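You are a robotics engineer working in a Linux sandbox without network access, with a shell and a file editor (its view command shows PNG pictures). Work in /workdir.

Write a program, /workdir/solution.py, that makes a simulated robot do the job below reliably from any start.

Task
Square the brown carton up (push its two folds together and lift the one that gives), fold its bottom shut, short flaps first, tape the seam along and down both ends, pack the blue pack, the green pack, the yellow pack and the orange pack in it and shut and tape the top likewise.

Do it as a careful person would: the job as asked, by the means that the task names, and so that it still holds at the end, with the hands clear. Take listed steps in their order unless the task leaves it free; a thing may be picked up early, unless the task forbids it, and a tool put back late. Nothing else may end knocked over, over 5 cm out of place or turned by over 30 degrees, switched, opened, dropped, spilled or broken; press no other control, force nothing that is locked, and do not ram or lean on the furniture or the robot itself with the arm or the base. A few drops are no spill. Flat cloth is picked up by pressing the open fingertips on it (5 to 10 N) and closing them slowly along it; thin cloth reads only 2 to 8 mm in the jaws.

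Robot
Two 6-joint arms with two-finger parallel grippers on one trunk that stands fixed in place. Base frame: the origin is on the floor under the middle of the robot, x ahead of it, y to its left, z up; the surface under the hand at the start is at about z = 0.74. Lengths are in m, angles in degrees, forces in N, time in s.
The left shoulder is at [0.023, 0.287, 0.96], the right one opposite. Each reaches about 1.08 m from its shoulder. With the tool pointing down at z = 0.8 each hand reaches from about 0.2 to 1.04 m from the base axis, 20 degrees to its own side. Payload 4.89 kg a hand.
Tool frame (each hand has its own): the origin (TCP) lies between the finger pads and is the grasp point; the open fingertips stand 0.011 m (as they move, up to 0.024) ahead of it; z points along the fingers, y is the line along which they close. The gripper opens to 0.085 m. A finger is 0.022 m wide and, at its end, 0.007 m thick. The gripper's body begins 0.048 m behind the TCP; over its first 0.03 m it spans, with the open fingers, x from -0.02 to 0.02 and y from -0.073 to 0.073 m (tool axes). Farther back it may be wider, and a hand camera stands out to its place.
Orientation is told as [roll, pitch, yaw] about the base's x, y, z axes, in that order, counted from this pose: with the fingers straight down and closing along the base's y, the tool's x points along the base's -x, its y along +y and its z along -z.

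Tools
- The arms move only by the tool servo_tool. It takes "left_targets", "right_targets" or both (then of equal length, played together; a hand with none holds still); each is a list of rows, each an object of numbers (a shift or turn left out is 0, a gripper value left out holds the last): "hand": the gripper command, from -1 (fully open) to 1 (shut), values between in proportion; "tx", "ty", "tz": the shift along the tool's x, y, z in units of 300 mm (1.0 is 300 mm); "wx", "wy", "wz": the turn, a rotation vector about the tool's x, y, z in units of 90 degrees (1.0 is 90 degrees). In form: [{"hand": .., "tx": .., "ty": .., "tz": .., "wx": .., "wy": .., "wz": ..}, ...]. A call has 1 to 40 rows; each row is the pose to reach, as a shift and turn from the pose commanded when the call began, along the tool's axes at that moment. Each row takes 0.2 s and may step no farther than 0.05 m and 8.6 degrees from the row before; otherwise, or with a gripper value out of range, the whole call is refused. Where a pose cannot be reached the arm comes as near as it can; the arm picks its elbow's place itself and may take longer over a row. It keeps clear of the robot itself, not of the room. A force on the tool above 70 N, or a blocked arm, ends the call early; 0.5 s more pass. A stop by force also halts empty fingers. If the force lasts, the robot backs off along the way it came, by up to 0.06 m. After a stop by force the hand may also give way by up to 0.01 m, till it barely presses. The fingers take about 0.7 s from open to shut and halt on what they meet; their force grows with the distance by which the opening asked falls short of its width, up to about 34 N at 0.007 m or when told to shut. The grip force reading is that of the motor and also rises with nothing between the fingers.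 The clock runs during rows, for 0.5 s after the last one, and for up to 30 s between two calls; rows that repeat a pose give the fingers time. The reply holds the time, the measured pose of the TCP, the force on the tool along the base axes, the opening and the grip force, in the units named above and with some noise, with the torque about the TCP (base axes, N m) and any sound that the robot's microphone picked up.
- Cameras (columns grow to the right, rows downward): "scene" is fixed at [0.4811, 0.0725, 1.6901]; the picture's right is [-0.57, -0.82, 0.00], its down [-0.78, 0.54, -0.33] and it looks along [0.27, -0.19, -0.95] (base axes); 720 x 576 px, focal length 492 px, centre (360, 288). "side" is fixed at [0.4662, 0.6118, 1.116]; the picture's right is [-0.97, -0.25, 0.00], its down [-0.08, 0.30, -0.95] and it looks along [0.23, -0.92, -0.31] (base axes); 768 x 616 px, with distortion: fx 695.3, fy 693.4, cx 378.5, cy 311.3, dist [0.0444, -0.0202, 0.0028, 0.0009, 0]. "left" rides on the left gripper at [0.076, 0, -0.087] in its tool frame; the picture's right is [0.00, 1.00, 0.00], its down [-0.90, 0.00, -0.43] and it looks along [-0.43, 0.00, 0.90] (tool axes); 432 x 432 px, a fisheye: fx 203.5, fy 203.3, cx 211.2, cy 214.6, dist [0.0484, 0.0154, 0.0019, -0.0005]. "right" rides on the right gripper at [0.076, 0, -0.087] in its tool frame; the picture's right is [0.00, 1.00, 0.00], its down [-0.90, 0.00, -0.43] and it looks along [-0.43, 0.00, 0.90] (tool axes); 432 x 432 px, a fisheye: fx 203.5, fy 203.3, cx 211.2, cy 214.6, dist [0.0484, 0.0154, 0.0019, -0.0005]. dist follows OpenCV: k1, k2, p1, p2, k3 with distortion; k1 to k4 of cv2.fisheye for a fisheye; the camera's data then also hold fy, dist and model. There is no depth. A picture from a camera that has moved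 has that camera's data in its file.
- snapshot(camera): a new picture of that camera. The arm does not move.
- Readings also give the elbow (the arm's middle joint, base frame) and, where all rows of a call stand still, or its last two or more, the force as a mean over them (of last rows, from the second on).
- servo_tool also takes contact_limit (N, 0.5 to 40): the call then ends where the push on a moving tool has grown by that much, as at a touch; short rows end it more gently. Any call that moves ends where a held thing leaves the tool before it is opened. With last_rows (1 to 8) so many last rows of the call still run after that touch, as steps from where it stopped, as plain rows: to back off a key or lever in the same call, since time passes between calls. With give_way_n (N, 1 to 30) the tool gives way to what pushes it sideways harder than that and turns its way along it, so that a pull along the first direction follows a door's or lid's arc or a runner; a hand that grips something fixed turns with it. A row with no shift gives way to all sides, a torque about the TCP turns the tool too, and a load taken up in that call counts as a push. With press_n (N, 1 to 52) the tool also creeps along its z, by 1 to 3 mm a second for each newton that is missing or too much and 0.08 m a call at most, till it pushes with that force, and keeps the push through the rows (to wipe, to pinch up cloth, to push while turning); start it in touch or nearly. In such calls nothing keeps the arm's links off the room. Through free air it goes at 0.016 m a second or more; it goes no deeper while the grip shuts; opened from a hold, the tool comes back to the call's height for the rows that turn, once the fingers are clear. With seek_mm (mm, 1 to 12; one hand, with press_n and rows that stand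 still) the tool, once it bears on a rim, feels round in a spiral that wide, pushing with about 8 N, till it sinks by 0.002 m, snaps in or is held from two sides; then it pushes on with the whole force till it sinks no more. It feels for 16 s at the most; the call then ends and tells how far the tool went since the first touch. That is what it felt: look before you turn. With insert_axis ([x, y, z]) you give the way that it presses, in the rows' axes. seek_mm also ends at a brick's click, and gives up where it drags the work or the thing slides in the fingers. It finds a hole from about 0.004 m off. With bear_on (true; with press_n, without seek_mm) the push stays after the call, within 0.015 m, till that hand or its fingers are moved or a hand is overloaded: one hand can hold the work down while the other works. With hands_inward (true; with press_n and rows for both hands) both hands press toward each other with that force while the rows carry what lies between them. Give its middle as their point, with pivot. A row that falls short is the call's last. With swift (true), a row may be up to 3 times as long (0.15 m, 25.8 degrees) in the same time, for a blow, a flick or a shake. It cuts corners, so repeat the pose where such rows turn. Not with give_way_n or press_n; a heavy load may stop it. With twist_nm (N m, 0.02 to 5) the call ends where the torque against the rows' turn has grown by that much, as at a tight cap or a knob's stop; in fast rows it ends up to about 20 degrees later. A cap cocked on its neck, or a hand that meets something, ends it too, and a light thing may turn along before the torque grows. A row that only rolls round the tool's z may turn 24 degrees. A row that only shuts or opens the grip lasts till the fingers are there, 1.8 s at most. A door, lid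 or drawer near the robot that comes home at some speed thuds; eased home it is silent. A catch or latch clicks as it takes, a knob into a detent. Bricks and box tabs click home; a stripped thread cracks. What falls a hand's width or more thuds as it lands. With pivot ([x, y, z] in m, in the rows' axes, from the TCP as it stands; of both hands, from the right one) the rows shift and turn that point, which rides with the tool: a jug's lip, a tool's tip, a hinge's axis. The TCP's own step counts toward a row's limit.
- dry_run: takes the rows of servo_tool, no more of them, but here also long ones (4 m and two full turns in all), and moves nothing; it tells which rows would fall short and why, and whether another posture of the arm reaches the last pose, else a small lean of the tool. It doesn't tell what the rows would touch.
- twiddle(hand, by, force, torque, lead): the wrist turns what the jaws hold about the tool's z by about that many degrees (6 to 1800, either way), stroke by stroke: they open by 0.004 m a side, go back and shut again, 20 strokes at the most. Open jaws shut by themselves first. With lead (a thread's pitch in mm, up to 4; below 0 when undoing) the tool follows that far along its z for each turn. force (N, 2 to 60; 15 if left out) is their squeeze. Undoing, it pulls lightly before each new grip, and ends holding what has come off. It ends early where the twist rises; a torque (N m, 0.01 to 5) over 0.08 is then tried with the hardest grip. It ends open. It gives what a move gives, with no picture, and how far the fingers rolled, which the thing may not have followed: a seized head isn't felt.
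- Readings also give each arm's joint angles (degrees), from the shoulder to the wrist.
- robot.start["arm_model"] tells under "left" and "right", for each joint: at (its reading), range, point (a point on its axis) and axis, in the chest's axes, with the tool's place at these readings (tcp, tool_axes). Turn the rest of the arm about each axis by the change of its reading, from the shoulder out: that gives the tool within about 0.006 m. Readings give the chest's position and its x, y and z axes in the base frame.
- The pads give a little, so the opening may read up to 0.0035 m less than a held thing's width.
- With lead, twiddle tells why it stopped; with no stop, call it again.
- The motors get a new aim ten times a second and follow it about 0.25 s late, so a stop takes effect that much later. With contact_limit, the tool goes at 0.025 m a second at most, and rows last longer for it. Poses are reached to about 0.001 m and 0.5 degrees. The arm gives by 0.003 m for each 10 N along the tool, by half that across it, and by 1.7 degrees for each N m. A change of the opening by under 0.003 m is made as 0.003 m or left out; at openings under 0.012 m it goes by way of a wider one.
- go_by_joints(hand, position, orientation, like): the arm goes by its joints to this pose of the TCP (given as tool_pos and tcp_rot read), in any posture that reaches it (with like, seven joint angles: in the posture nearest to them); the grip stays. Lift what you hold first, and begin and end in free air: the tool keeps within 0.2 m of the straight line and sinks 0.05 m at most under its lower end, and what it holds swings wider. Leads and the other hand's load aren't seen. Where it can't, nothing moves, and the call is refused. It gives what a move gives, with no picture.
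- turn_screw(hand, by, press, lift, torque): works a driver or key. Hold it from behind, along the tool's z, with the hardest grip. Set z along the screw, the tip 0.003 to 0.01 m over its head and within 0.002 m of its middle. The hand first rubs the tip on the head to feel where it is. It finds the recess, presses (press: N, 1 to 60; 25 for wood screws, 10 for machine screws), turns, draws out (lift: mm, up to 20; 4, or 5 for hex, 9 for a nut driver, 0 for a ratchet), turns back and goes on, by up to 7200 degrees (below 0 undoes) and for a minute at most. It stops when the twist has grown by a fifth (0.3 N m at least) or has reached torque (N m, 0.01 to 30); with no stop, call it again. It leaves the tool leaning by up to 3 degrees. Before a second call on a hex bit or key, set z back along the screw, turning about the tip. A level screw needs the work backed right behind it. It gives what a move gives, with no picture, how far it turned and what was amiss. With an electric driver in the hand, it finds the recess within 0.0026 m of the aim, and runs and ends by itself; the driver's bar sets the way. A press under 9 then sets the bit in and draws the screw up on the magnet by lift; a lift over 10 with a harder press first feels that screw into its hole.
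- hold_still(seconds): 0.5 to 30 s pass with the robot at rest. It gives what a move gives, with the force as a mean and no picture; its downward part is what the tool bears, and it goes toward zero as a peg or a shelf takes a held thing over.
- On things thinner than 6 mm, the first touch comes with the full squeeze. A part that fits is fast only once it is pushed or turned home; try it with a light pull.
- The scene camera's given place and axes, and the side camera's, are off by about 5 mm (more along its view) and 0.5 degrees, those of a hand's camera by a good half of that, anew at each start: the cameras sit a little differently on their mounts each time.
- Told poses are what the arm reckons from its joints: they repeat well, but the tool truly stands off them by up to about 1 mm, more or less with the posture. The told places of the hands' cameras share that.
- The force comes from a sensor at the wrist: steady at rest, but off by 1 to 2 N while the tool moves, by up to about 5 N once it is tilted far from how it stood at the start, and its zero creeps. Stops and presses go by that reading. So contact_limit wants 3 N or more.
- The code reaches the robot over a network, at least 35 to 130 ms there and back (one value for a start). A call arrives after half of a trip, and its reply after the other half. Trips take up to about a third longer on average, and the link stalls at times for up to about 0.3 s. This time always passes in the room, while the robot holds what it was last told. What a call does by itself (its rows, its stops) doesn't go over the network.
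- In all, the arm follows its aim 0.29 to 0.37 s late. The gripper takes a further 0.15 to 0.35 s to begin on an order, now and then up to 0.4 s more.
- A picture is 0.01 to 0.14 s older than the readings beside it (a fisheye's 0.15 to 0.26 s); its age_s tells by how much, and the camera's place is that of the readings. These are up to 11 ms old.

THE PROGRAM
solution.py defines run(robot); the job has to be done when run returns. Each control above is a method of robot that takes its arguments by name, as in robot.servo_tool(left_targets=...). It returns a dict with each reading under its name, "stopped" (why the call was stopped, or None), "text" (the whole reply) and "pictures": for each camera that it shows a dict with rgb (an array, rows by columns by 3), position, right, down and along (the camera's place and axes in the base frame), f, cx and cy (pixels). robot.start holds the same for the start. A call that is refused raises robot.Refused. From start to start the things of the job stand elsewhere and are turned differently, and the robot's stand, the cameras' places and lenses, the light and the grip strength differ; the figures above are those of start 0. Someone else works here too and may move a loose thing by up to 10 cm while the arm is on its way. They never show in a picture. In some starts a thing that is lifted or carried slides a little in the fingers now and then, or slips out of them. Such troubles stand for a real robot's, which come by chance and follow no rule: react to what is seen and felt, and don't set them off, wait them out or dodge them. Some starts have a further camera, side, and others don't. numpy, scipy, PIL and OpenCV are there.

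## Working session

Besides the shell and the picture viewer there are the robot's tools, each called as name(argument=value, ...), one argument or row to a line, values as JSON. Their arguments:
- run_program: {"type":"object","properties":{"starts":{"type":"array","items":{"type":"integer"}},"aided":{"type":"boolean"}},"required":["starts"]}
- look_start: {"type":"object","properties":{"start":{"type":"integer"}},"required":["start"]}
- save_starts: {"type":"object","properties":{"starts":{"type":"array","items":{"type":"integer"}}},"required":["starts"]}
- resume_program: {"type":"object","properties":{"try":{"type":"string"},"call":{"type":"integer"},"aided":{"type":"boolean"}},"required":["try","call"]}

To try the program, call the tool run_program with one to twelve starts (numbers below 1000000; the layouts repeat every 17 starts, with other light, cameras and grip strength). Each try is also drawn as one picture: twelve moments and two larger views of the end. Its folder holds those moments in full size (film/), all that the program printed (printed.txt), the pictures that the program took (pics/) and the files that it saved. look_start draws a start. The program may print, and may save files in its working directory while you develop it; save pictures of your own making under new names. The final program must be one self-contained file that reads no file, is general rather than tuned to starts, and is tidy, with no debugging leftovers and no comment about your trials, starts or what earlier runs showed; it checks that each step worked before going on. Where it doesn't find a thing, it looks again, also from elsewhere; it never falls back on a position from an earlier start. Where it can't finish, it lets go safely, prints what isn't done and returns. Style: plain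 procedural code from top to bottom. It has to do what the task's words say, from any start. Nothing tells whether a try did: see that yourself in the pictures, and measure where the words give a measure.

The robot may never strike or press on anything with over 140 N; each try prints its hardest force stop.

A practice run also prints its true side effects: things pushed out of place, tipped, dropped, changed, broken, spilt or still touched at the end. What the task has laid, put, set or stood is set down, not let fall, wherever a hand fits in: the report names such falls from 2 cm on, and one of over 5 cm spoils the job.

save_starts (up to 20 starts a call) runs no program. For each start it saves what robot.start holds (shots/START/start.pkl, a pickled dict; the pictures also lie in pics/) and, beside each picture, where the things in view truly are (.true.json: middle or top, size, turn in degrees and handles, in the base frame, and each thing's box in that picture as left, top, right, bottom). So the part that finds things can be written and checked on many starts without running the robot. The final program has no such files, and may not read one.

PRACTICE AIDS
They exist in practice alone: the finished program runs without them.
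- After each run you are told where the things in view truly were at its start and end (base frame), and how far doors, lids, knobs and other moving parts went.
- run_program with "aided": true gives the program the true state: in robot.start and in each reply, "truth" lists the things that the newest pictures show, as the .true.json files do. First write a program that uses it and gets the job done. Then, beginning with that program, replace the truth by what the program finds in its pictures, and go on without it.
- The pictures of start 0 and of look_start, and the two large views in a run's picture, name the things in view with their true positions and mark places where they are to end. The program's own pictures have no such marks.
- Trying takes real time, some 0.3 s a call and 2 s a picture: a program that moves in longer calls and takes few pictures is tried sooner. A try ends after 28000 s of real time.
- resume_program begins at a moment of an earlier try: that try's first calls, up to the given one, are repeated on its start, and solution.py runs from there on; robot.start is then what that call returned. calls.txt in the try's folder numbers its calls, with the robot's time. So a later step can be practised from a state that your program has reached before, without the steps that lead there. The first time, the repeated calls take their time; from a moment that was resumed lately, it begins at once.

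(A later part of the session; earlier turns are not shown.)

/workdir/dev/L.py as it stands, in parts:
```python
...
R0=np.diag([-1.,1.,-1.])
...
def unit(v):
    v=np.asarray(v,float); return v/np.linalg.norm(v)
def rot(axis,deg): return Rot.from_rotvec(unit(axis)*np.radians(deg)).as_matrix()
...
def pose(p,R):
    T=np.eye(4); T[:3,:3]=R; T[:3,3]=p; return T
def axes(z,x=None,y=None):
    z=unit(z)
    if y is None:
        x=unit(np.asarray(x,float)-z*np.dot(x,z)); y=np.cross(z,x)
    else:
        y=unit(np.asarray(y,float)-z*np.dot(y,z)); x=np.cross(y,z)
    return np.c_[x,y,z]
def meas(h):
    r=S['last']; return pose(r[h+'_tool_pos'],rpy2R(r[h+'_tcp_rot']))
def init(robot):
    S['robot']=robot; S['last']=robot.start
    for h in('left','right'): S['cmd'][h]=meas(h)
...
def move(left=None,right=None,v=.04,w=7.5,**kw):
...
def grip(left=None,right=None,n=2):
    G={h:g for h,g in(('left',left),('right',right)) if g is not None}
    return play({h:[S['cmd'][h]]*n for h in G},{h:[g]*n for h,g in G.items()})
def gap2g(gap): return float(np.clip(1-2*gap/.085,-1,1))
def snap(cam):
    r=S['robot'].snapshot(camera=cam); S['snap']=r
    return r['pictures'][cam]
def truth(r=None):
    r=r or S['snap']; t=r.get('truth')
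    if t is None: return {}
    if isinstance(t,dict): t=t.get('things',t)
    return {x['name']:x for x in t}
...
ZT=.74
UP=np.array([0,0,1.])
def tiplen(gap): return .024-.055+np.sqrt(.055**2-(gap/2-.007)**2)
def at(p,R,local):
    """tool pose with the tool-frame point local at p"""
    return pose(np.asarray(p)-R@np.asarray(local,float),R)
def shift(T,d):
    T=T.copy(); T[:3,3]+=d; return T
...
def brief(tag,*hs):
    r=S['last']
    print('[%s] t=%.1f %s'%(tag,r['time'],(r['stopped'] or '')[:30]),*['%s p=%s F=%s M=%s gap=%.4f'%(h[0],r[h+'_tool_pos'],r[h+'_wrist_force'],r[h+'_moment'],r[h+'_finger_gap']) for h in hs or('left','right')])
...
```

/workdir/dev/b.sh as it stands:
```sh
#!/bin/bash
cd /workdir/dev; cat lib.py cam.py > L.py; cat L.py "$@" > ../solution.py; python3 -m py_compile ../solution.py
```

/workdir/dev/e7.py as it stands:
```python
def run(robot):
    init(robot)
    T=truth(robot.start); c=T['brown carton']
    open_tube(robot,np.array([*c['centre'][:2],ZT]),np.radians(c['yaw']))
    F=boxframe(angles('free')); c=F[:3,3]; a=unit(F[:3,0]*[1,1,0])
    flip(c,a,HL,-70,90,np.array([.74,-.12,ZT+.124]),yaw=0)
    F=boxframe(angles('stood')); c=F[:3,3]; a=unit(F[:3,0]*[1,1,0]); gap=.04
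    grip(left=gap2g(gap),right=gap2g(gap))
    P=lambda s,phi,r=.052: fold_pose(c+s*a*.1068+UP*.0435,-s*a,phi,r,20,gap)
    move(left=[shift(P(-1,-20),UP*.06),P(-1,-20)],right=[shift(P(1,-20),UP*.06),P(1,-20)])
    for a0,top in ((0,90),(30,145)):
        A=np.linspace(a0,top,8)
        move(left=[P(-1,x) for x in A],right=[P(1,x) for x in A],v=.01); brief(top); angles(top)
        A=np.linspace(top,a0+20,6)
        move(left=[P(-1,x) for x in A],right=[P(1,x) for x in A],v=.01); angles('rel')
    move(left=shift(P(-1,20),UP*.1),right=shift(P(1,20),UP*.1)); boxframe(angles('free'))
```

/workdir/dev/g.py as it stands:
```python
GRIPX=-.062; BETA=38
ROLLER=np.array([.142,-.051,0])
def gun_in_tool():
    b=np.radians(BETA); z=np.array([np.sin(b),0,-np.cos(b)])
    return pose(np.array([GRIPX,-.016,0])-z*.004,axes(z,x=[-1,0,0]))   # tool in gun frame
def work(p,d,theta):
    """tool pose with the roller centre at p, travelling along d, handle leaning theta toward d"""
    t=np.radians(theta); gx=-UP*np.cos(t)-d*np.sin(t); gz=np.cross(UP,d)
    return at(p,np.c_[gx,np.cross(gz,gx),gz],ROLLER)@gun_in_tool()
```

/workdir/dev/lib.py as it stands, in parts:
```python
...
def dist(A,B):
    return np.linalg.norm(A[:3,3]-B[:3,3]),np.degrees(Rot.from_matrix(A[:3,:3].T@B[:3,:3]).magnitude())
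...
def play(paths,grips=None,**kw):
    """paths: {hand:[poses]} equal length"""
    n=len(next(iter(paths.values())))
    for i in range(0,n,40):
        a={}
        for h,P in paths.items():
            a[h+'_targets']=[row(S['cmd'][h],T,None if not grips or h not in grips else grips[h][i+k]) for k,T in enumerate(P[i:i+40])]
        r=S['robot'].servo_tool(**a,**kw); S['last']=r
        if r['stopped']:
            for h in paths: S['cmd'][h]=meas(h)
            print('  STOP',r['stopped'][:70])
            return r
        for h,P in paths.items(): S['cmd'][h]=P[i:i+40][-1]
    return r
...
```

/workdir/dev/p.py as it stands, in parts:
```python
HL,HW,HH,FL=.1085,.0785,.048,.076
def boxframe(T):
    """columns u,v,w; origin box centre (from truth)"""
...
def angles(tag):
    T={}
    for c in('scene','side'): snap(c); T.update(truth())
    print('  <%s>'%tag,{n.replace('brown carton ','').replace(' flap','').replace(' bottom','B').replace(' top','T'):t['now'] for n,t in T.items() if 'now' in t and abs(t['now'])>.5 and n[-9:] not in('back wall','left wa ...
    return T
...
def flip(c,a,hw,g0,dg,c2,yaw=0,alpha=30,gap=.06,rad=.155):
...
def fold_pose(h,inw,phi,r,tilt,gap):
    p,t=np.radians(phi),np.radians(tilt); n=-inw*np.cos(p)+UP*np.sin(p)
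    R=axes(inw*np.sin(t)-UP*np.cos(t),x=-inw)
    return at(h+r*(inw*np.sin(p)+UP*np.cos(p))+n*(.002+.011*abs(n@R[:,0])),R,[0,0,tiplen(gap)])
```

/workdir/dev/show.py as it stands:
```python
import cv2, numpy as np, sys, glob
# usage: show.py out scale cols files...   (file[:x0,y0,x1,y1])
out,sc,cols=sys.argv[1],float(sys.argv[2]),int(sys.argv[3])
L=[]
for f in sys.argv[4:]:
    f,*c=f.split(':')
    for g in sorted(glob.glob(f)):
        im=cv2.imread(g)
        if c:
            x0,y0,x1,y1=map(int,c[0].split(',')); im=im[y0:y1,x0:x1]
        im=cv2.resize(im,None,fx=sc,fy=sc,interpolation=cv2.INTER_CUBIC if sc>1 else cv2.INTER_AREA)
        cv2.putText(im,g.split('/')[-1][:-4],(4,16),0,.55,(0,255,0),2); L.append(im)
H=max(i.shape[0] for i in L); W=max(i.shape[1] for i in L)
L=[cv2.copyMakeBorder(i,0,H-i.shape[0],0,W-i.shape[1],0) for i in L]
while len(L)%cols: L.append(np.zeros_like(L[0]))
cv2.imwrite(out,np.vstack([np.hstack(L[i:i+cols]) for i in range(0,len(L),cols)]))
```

View /workdir/dev/v.png

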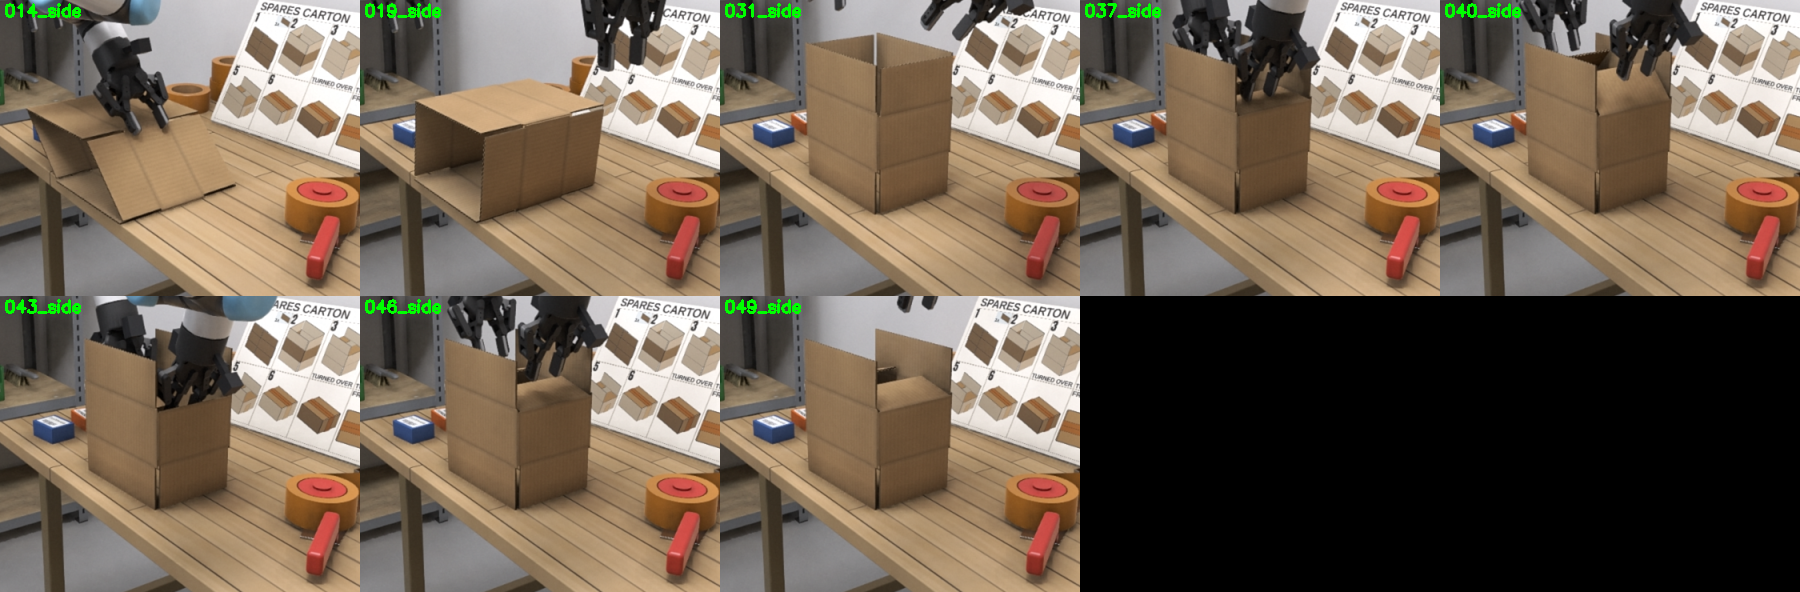

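```bash
cd /workdir
cat > dev/e8.py <<'E'
def roller(): return (meas('right')@np.linalg.inv(gun_in_tool())@[*ROLLER,1])[:3]
def run(robot):
    init(robot)
    F=boxframe(angles('0')); c=F[:3,3]; a=unit(F[:3,0]*[1,1,0])
    flip(c,a,HL,0,0,np.array([.745,-.10,ZT+.124]),yaw=42.5,rad=.13)
    F=boxframe(angles('turned')); c=F[:3,3]; a=unit(F[:3,0]*[1,1,0]); f=np.cross(UP,a); gap=.05
    grip(left=gap2g(gap),right=gap2g(gap))
    P=lambda s,phi: fold_pose(c+s*f*.0768+UP*.048,-s*f,phi,.052-.01*max(phi,0)/90,25,gap)
    move(left=[shift(P(1,-20),UP*.08),P(1,-20)],right=[shift(P(-1,-20),UP*.08),P(-1,-20)])
    A=np.linspace(0,95,8)
    move(left=[P(1,x) for x in A],right=[P(-1,x) for x in A],v=.01); brief('long'); angles('long')
    A=np.linspace(90,20,6)
    move(left=[P(1,x) for x in A],right=[P(-1,x) for x in A],v=.01); angles('rel')
    move(left=shift(P(1,20),UP*.08),right=[shift(P(-1,20),UP*.1),pose([.6,-.4,1.1],R0)])
    gap=.07; grip(left=gap2g(gap)); t=np.radians(25)
    H=lambda h: at(c-a*.08+UP*(.05+h),axes(a*np.sin(t)-UP*np.cos(t),x=a),[-.011,0,tiplen(gap)])
    move(left=H(.09)); snap('left'); move(left=H(0),v=.008); brief('hold','left'); angles('hold'); snap('left')
    move(left=H(-.004),v=.002); brief('hold','left'); boxframe(angles('hold'))
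    g=np.array([.838,-.416,.769]); G=pose(g,rot(UP,31)); P=G@gun_in_tool()
    move(right=shift(P,UP*.12)); grip(right=gap2g(.06)); move(right=P,v=.02); grip(right=1,n=4); snap('right')
    move(right=shift(P,UP*.2),v=.02); snap('right'); print(truth().get('red tape gun'))
    d=-a
    move(right=work(c+a*.15+UP*.13,d,0),w=5); snap('right'); print(truth().get('red tape gun'))
    move(right=work(c+a*.13+UP*.005,d,0),v=.02); snap('side'); snap('left'); brief('ready')
E
dev/b.sh g.py p.py e8.py
```

```text
(no output)
```

resume_program(
  try="009_start3",
  call=41,
  aided=true,
)

```text
start 3: the program ran to its end; ended at 129 s after 42 calls; force stops 2, the hardest at 82 N; side effects: pk carton front bottom is still touched; picture: runs/010_start3/film.png
truly, at the start (base frame, m): brown carton middle [0.714, -0.076, 0.742], turned -88.0 degrees; blue pack middle [0.682, 0.174, 0.757], turned -83.0 degrees; brown carton inside top [0.672, -0.077, 0.818], turned -88.0 degrees; green pack middle [0.806, 0.1, 0.755], turned 136.0 degrees; yellow pack middle [0.885, 0.236, 0.753], turned -180.0 degrees; orange pack middle [0.774, 0.201, 0.754], turned 86.0 degrees; brown carton back bottom flap middle [0.633, -0.229, 0.751], turned to 0.0 degrees (shut 90.0, open 0.0); brown carton right bottom flap middle [0.638, -0.259, 0.744], turned to -0.0 degrees (shut 90.0, open 0.0); brown carton back wall middle [0.72, -0.226, 0.751], turned to 178.0 degrees (shut 90.0, open 0.0); brown carton right wall middle [0.721, -0.256, 0.744], turned to 2.0 degrees (shut 90.0, open 0.0); brown carton front bottom flap middle [0.628, -0.079, 0.742], turned to 0.0 degrees (shut 90.0, open 0.0); brown carton left bottom flap middle [0.631, -0.049, 0.748], turned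 to 0.0 degrees (shut 90.0, open 0.0); brown carton back top flap middle [0.806, -0.222, 0.751], turned to 0.0 degrees (shut 90.0, open 0.0); brown carton right top flap middle [0.803, -0.253, 0.744], turned to -0.0 degrees (shut 90.0, open 0.0); brown carton left wall middle [0.713, -0.046, 0.748], turned to 2.0 degrees (shut 90.0, open 0.0); brown carton front top flap middle [0.801, -0.073, 0.742], turned to 0.0 degrees (shut 90.0, open 0.0)
truly, at the end (base frame, m): brown carton middle [0.717, -0.026, 0.86], turned -122.0 degrees; blue pack middle [0.682, 0.174, 0.757], turned -83.0 degrees; brown carton inside top [0.779, -0.065, 0.909], turned -122.0 degrees; green pack middle [0.806, 0.1, 0.755], turned 136.0 degrees; yellow pack middle [0.885, 0.236, 0.753], turned -180.0 degrees; orange pack middle [0.774, 0.201, 0.754], turned 86.0 degrees; brown carton front bottom flap middle [0.703, -0.017, 0.944], turned to -15.0 degrees (shut 90.0, open 0.0); brown carton left bottom flap middle [0.805, -0.009, 0.93], turned to 58.5 degrees (shut 90.0, open 0.0); brown carton right bottom flap middle [0.734, -0.14, 0.93], turned to 61.2 degrees (shut 90.0, open 0.0); brown carton back bottom flap middle [0.833, -0.13, 0.959], turned to -14.6 degrees (shut 90.0, open 0.0); brown carton right wall middle [0.717, -0.168, 0.867], turned to 80.0 degrees (shut 90.0, open 0.0); brown carton left wall middle [0.832, 0.012, 0.867], turned to 80.0 degrees (shut 90.0, open 0.0); brown carton back wall middle [0.831, -0.129, 0.874], turned to 100.0 degrees (shut 90.0, open 0.0); brown carton front top flap middle [0.711, -0.022, 0.776], turned to -23.7 degrees (shut 90.0, open 0.0); brown carton left top flap middle [0.837, 0.008, 0.785], turned to 1.2 degrees (shut 90.0, open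 0.0); brown carton right top flap middle [0.722, -0.172, 0.785], turned to -0.6 degrees (shut 90.0, open 0.0)
truly, parts that move: brown carton back bottom flap turns from 90 (shut) to 0 (open) degrees: 0 at the start, -14.6 to 0 on the way, -14.6 at the end; brown carton right bottom flap turns from 90 (shut) to 0 (open) degrees: -0 at the start, -0 to 144.7 on the way, 61.2 at the end; brown carton back wall turns from 90 (shut) to 0 (open) degrees: 178 at the start, 44.9 to 178 on the way, 100 at the end; brown carton right wall turns from 90 (shut) to 0 (open) degrees: 2 at the start, 2 to 135.1 on the way, 80 at the end; brown carton front bottom flap turns from 90 (shut) to 0 (open) degrees: 0 at the start, -19.8 to 0.2 on the way, -15 at the end; brown carton left bottom flap turns from 90 (shut) to 0 (open) degrees: 0 at the start, 0 to 140.6 on the way, 58.5 at the end; brown carton back top flap turns from 90 (shut) to 0 (open) degrees: 0 at the start, -0.1 to 0.2 on the way, 0.1 at the end; brown carton right top flap turns from 90 (shut) to 0 (open) degrees: -0 at the start, -1.2 to 1 on the way, -0.6 at the end
  <0> {'leftB': 74.5, 'rightB': 76.8, 'right wall': 89.2, 'frontT': 0.6}
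  box [ 0.738  -0.1192  0.864 ] u [ 0.0427 -0.9991 -0.0007] v [-0.0003  0.0006 -1.    ] res 0.0011 11
[squeeze] t=71.3  l p=[0.7334, 0.0078, 0.8751] F=[-1.2, 10.2, 0.9] M=[0.17, -0.03, -0.03] gap=0.0603 r p=[0.7443, -0.2458, 0.8753] F=[1.4, -11.1, -1.0] M=[0.05, 0.09, 0.09] gap=0.0603
[flipped] t=75.3  l p=[0.6567, -0.0102, 0.8804] F=[-7.6, 7.3, -0.4] M=[0.21, 0.07, -0.04] gap=0.0609 r p=[0.8355, -0.191, 0.8811] F=[8.3, -7.7, -1.2] M=[-0.06, 0.08, 0.01] gap=0.0609
[down] t=76.3  l p=[0.6563, -0.0101, 0.8751] F=[-8.7, 7.4, 1.2] M=[0.25, 0.01, -0.01] gap=0.0609 r p=[0.8354, -0.1906, 0.8757] F=[9.0, -7.9, -0.7] M=[-0.05, 0.03, 0.03] gap=0.0609
  <turned> {'right wall': 89.5, 'rightB': 76.7, 'leftB': 74.4}
  box [ 0.7455 -0.1003  0.864 ] u [ 0.7063 -0.708   0.0003] v [-0.     -0.0004 -1.    ] res 0.0005 11
[long] t=88.3  l p=[0.7732, -0.0787, 0.9077] F=[-1.2, 0.5, 1.8] M=[-0.01, -0.17, 0.03] gap=0.0504 r p=[0.7078, -0.1238, 0.8965] F=[2.4, -0.1, 4.3] M=[0.0, 0.15, 0.11] gap=0.0507
  <long> {'rightB': 139.5, 'right wall': 87.8, 'leftB': 75.4, 'backB': -2.8, 'frontB': -3.2, 'frontT': 1.2}
  <rel> {'leftB': 52.7, 'rightB': 78.7, 'backB': -1.4, 'right wall': 87.7, 'frontB': -1.4}
  STOP stopped in row 9 (left hand): the force on the tool passed its limit a
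[hold] t=100.2 stopped in row 9 (left hand):  l p=[0.7006, -0.0583, 0.9486] F=[1.8, 2.7, 4.1] M=[0.53, -0.02, 0.18] gap=0.0729
  <hold> {'frontB': -12.5, 'rightB': 78.7, 'leftB': 58.3, 'right wall': 87.2, 'backB': -1.4, 'frontT': -36.5, 'rightT': 0.9, 'leftT': -1.4}
[hold] t=101.9  l p=[0.7002, -0.0582, 0.9495] F=[2.1, 3.6, 8.7] M=[0.49, 0.08, 0.22] gap=0.0756
  <hold> {'frontB': -13.6, 'rightB': 78.7, 'leftB': 58.3, 'right wall': 87.2, 'backB': -1.4, 'frontT': -36.2, 'rightT': 0.9, 'leftT': -1.4}
  box [ 0.7714 -0.0935  0.8719] u [-0.6606 -0.7507 -0.0045] v [ 0.1519 -0.1279 -0.9801] res 0.0019 11
  STOP stopped in row 4 (right hand): the force on the tool passed its limit 
  STOP stopped in row 3 (right hand): the held thing left the tool; the comma
{'name': 'red tape gun', 'centre': [0.809, -0.432, 0.769], 'size': [0.307, 0.125, 0.058], 'yaw': 39.0, 'tilt': 0, 'foot_top_z': [0.74, 0.798], 'handles': [[0.747, -0.505, 0.769]]}
None
[ready] t=129.2  l p=[0.7148, -0.0406, 0.9556] F=[0.5, -0.4, 3.7] M=[0.34, 0.05, 0.02] gap=0.0765 r p=[0.8597, -0.2194, 1.0744] F=[0.7, -0.5, 0.4] M=[0.01, 0.12, 0.1] gap=0.0351
```

```bash
cd /workdir; R=$(ls -d runs/* | tail -1); tail -1 $R/calls.txt; python3 dev/show.py dev/v.png .8 5 "$R/pics/*side.png:200,130,650,562" "$R/pics/*left.png" "$R/pics/*right.png"
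```

```text
83 129.4 s snapshot
```

View /workdir/dev/v.png

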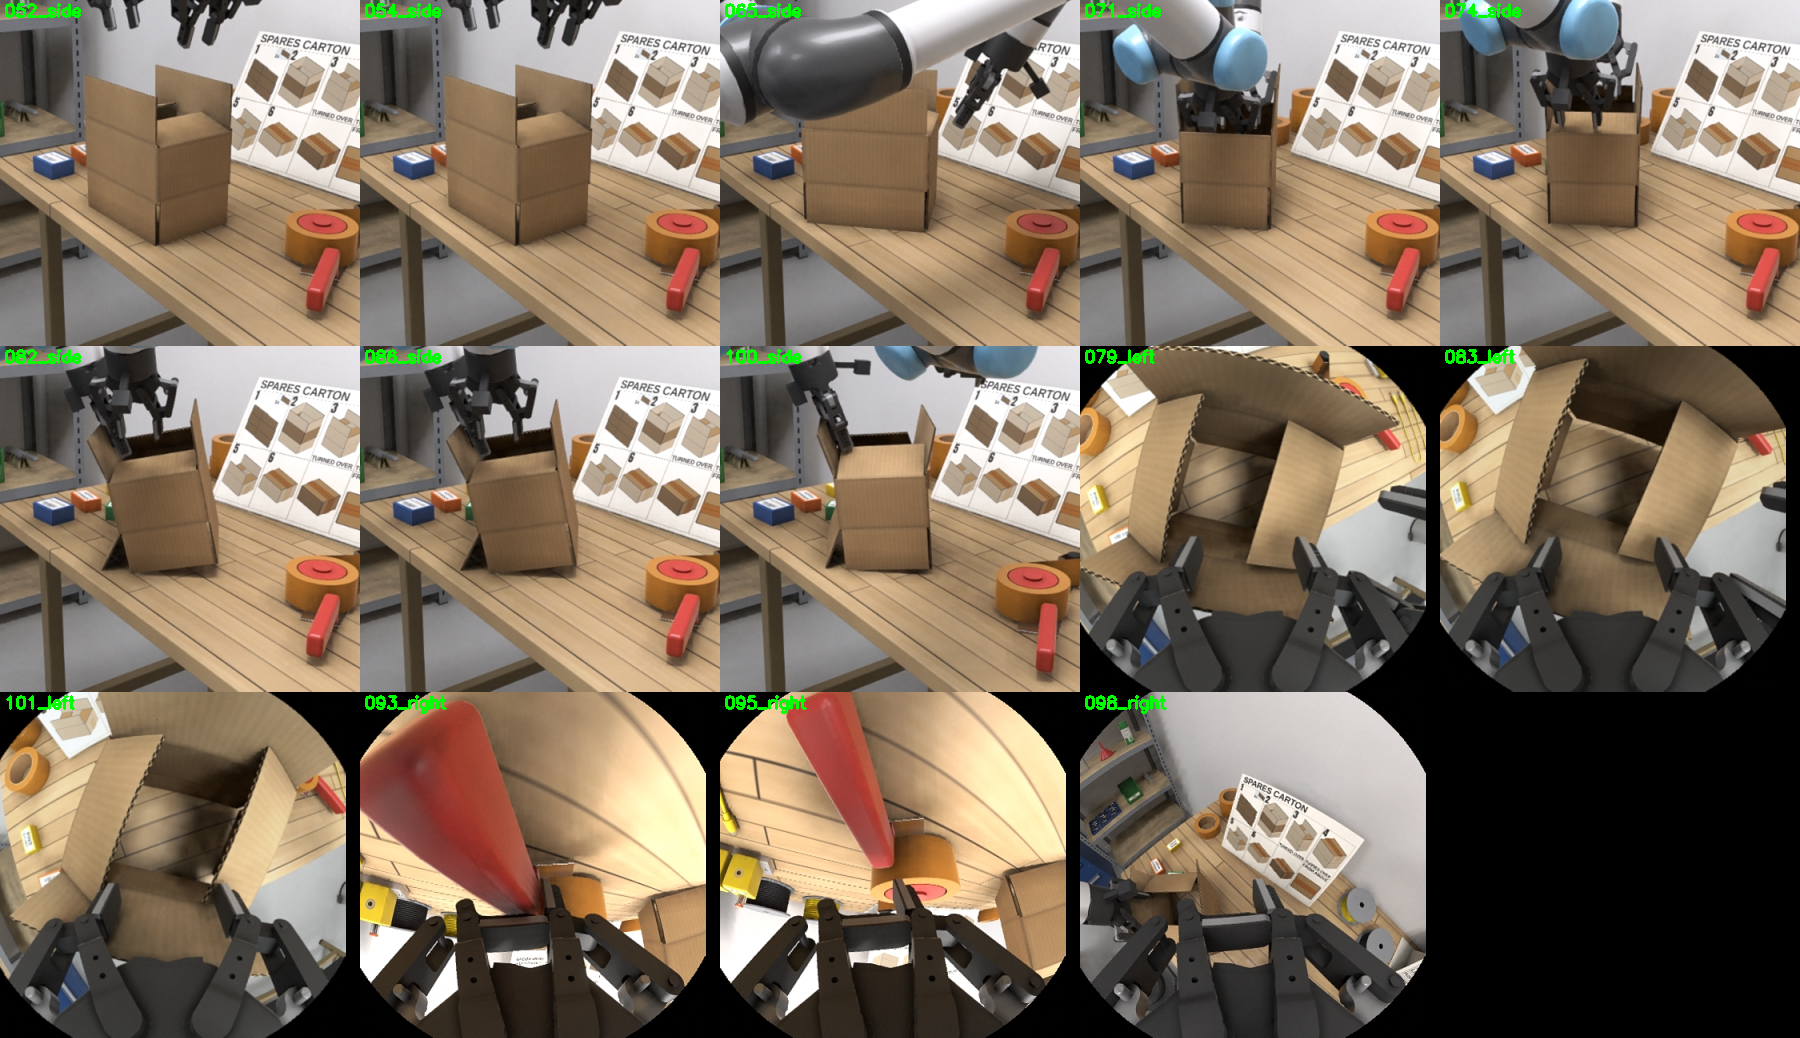

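```bash
cd /workdir; python3 - <<'E'
s=open('dev/lib.py').read()
s=s.replace("""        if r['stopped']:
            for h in paths""","""        odd=[l for l in r['text'].split('\\n') if not l.startswith(('time','left_','right_','chest','left joints allow','right joints allow','stopped'))]
        if odd: print('  TEXT',odd)
        for h,P in paths.items():
            e=dist(P[i:i+40][-1],meas(h))
            if e[0]>.012 or e[1]>4: print('  OFF',h,np.round(e,3),r[h+'_joint angles'])
        if r['stopped']:
            for h in paths""")
s=s.replace("print('  STOP',r['stopped'][:70])","print('  STOP',r['stopped'][:200])")
open('dev/lib.py','w').write(s)
E
sed -n 44,54p runs/010_start3/calls.txt | tr '\n' ';'; cat > dev/e9.py <<'E'
def run(robot):
    init(robot)
    c=np.array([ 0.7455,-0.1003,0.864 ]); a=unit([1,-1,0])
    H=lambda s,out: at(c+s*a*(HL+out),axes(-s*a*.5-UP*.866,x=s*a),[-.011,0,tiplen(.06)])
    r=move(left=shift(H(-1,.04),UP*.18),right=shift(H(1,.04),UP*.18)); print(r['text']); print([k for k in r if k not in robot.start])
E
dev/b.sh g.py p.py e9.py
```

```text
44 67.4 s servo_tool;45 69.6 s servo_tool;46 71.3 s servo_tool;47 75.3 s servo_tool;48 76.3 s servo_tool;49 78.0 s servo_tool;50 79.2 s servo_tool;51 79.3 s snapshot;52 79.4 s snapshot;53 81.0 s servo_tool;54 84.7 s servo_tool;
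```

```bash
cd /workdir; ls; ls dev runs; cat dev/lib.py
```

```text
__pycache__
dev
pics
runs
shots
solution.py
start0
dev:
L.py
b.sh
cam.py
card.png
e1.py
e2.py
e3.py
e4.py
e5.py
e6.py
e7.py
e8.py
e9.py
g.py
gun.png
kin.py
lay.py
lib.py
m0.png
m1.png
m2.png
mont.py
p.py
show.py
t.py
v.png

runs:
002_start0
003_start3
004_start3
005_start3
006_start3
007_start3
008_start3
009_start3
010_start3
import numpy as np, cv2, time, json
from scipy.spatial.transform import Rotation as Rot
np.set_printoptions(precision=4, suppress=True, linewidth=150)
R0=np.diag([-1.,1.,-1.])
S={'robot':None,'last':None,'cmd':{},'grip':{'left':-1,'right':-1}}
def unit(v):
    v=np.asarray(v,float); return v/np.linalg.norm(v)
def rot(axis,deg): return Rot.from_rotvec(unit(axis)*np.radians(deg)).as_matrix()
def rpy2R(r): return Rot.from_euler('xyz',r,degrees=True).as_matrix()@R0
def R2rpy(R): return Rot.from_matrix(R@R0).as_euler('xyz',degrees=True)
def pose(p,R):
    T=np.eye(4); T[:3,:3]=R; T[:3,3]=p; return T
def axes(z,x=None,y=None):
    z=unit(z)
    if y is None:
        x=unit(np.asarray(x,float)-z*np.dot(x,z)); y=np.cross(z,x)
    else:
        y=unit(np.asarray(y,float)-z*np.dot(y,z)); x=np.cross(y,z)
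    return np.c_[x,y,z]
def meas(h):
    r=S['last']; return pose(r[h+'_tool_pos'],rpy2R(r[h+'_tcp_rot']))
def init(robot):
    S['robot']=robot; S['last']=robot.start
    for h in('left','right'): S['cmd'][h]=meas(h)
def interp(A,B,t):
    rv=Rot.from_matrix(A[:3,:3].T@B[:3,:3]).as_rotvec()
    return pose(A[:3,3]*(1-t)+B[:3,3]*t,A[:3,:3]@Rot.from_rotvec(rv*t).as_matrix())
def dist(A,B):
    return np.linalg.norm(A[:3,3]-B[:3,3]),np.degrees(Rot.from_matrix(A[:3,:3].T@B[:3,:3]).magnitude())
def row(A,B,g=None):
    D=np.linalg.inv(A)@B; t=D[:3,3]/.3; w=Rot.from_matrix(D[:3,:3]).as_rotvec()/(np.pi/2)
    d=dict(tx=t[0],ty=t[1],tz=t[2],wx=w[0],wy=w[1],wz=w[2])
    if g is not None: d['hand']=g
    return {k:float(v) for k,v in d.items()}
def status(tag=''):
    r=S['last']
    print('[%s] t=%.1f stop=%s'%(tag,r['time'],r['stopped']),*['\n    %s p=%s r=%s F=%s M=%s gap=%.4f gf=%s'%(h[0],r[h+'_tool_pos'],r[h+'_tcp_rot'],r[h+'_wrist_force'],r[h+'_moment'],r[h+'_finger_gap'],r[h+'_gripper_force']) for h in('left','right')])
def play(paths,grips=None,**kw):
    """paths: {hand:[poses]} equal length"""
    n=len(next(iter(paths.values())))
    for i in range(0,n,40):
        a={}
        for h,P in paths.items():
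            a[h+'_targets']=[row(S['cmd'][h],T,None if not grips or h not in grips else grips[h][i+k]) for k,T in enumerate(P[i:i+40])]
        r=S['robot'].servo_tool(**a,**kw); S['last']=r
        odd=[l for l in r['text'].split('\n') if not l.startswith(('time','left_','right_','chest','left joints allow','right joints allow','stopped'))]
        if odd: print('  TEXT',odd)
        for h,P in paths.items():
            e=dist(P[i:i+40][-1],meas(h))
            if e[0]>.012 or e[1]>4: print('  OFF',h,np.round(e,3),r[h+'_joint angles'])
        if r['stopped']:
            for h in paths: S['cmd'][h]=meas(h)
            print('  STOP',r['stopped'][:200])
            return r
        for h,P in paths.items(): S['cmd'][h]=P[i:i+40][-1]
    return r
def move(left=None,right=None,v=.04,w=7.5,**kw):
    W={h:(T if isinstance(T,list) else [T]) for h,T in(('left',left),('right',right)) if T is not None}
    paths={h:[] for h in W}; cur={h:S['cmd'][h] for h in W}
    for k in range(max(len(x) for x in W.values())):
        nxt={h:W[h][min(k,len(W[h])-1)] for h in W}
        n=max(1,*[int(np.ceil(max(dist(cur[h],nxt[h])[0]/v,dist(cur[h],nxt[h])[1]/w)-1e-6)) for h in W])
        for h in W: paths[h]+=[interp(cur[h],nxt[h],(j+1)/n) for j in range(n)]
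        cur=nxt
    return play(paths,**kw)
def grip(left=None,right=None,n=2):
    G={h:g for h,g in(('left',left),('right',right)) if g is not None}
    return play({h:[S['cmd'][h]]*n for h in G},{h:[g]*n for h,g in G.items()})
def gap2g(gap): return float(np.clip(1-2*gap/.085,-1,1))
def snap(cam):
    r=S['robot'].snapshot(camera=cam); S['snap']=r
    return r['pictures'][cam]
def truth(r=None):
    r=r or S['snap']; t=r.get('truth')
    if t is None: return {}
    if isinstance(t,dict): t=t.get('things',t)
    return {x['name']:x for x in t}
CAMP=np.array([.076,0,-.087]); CAMA=unit([-.43,0,.903])
def cam_pose(eye,target,up):
    """tool pose that puts the hand camera at eye, looking at target; the tool's x leans toward up"""
    a=unit(np.subtract(target,eye)); y=unit(np.cross(a,up)); u=np.cross(y,a)
    Rc=np.c_[u,y,a]; u0=np.cross([0,1,0],CAMA); R=Rc@np.c_[u0,[0,1,0],CAMA].T
    return pose(np.asarray(eye)-R@CAMP,R)
ZT=.74
UP=np.array([0,0,1.])
def tiplen(gap): return .024-.055+np.sqrt(.055**2-(gap/2-.007)**2)
def at(p,R,local):
    """tool pose with the tool-frame point local at p"""
    return pose(np.asarray(p)-R@np.asarray(local,float),R)
def shift(T,d):
    T=T.copy(); T[:3,3]+=d; return T
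def flaps(tag='',cams=('scene',)):
    T={}
    for c in cams: snap(c); T.update(truth())
    print('  <%s>'%tag,{n.replace('brown carton ','').replace(' flap','').replace('bottom','B').replace('top','T'):t['now'] for n,t in T.items() if 'now' in t}, [(t['centre'],t['yaw'],t['tilt']) for n,t in T.items() if n=='brown carton'])
    return T
def brief(tag,*hs):
    r=S['last']
    print('[%s] t=%.1f %s'%(tag,r['time'],(r['stopped'] or '')[:30]),*['%s p=%s F=%s M=%s gap=%.4f'%(h[0],r[h+'_tool_pos'],r[h+'_wrist_force'],r[h+'_moment'],r[h+'_finger_gap']) for h in hs or('left','right')])
```

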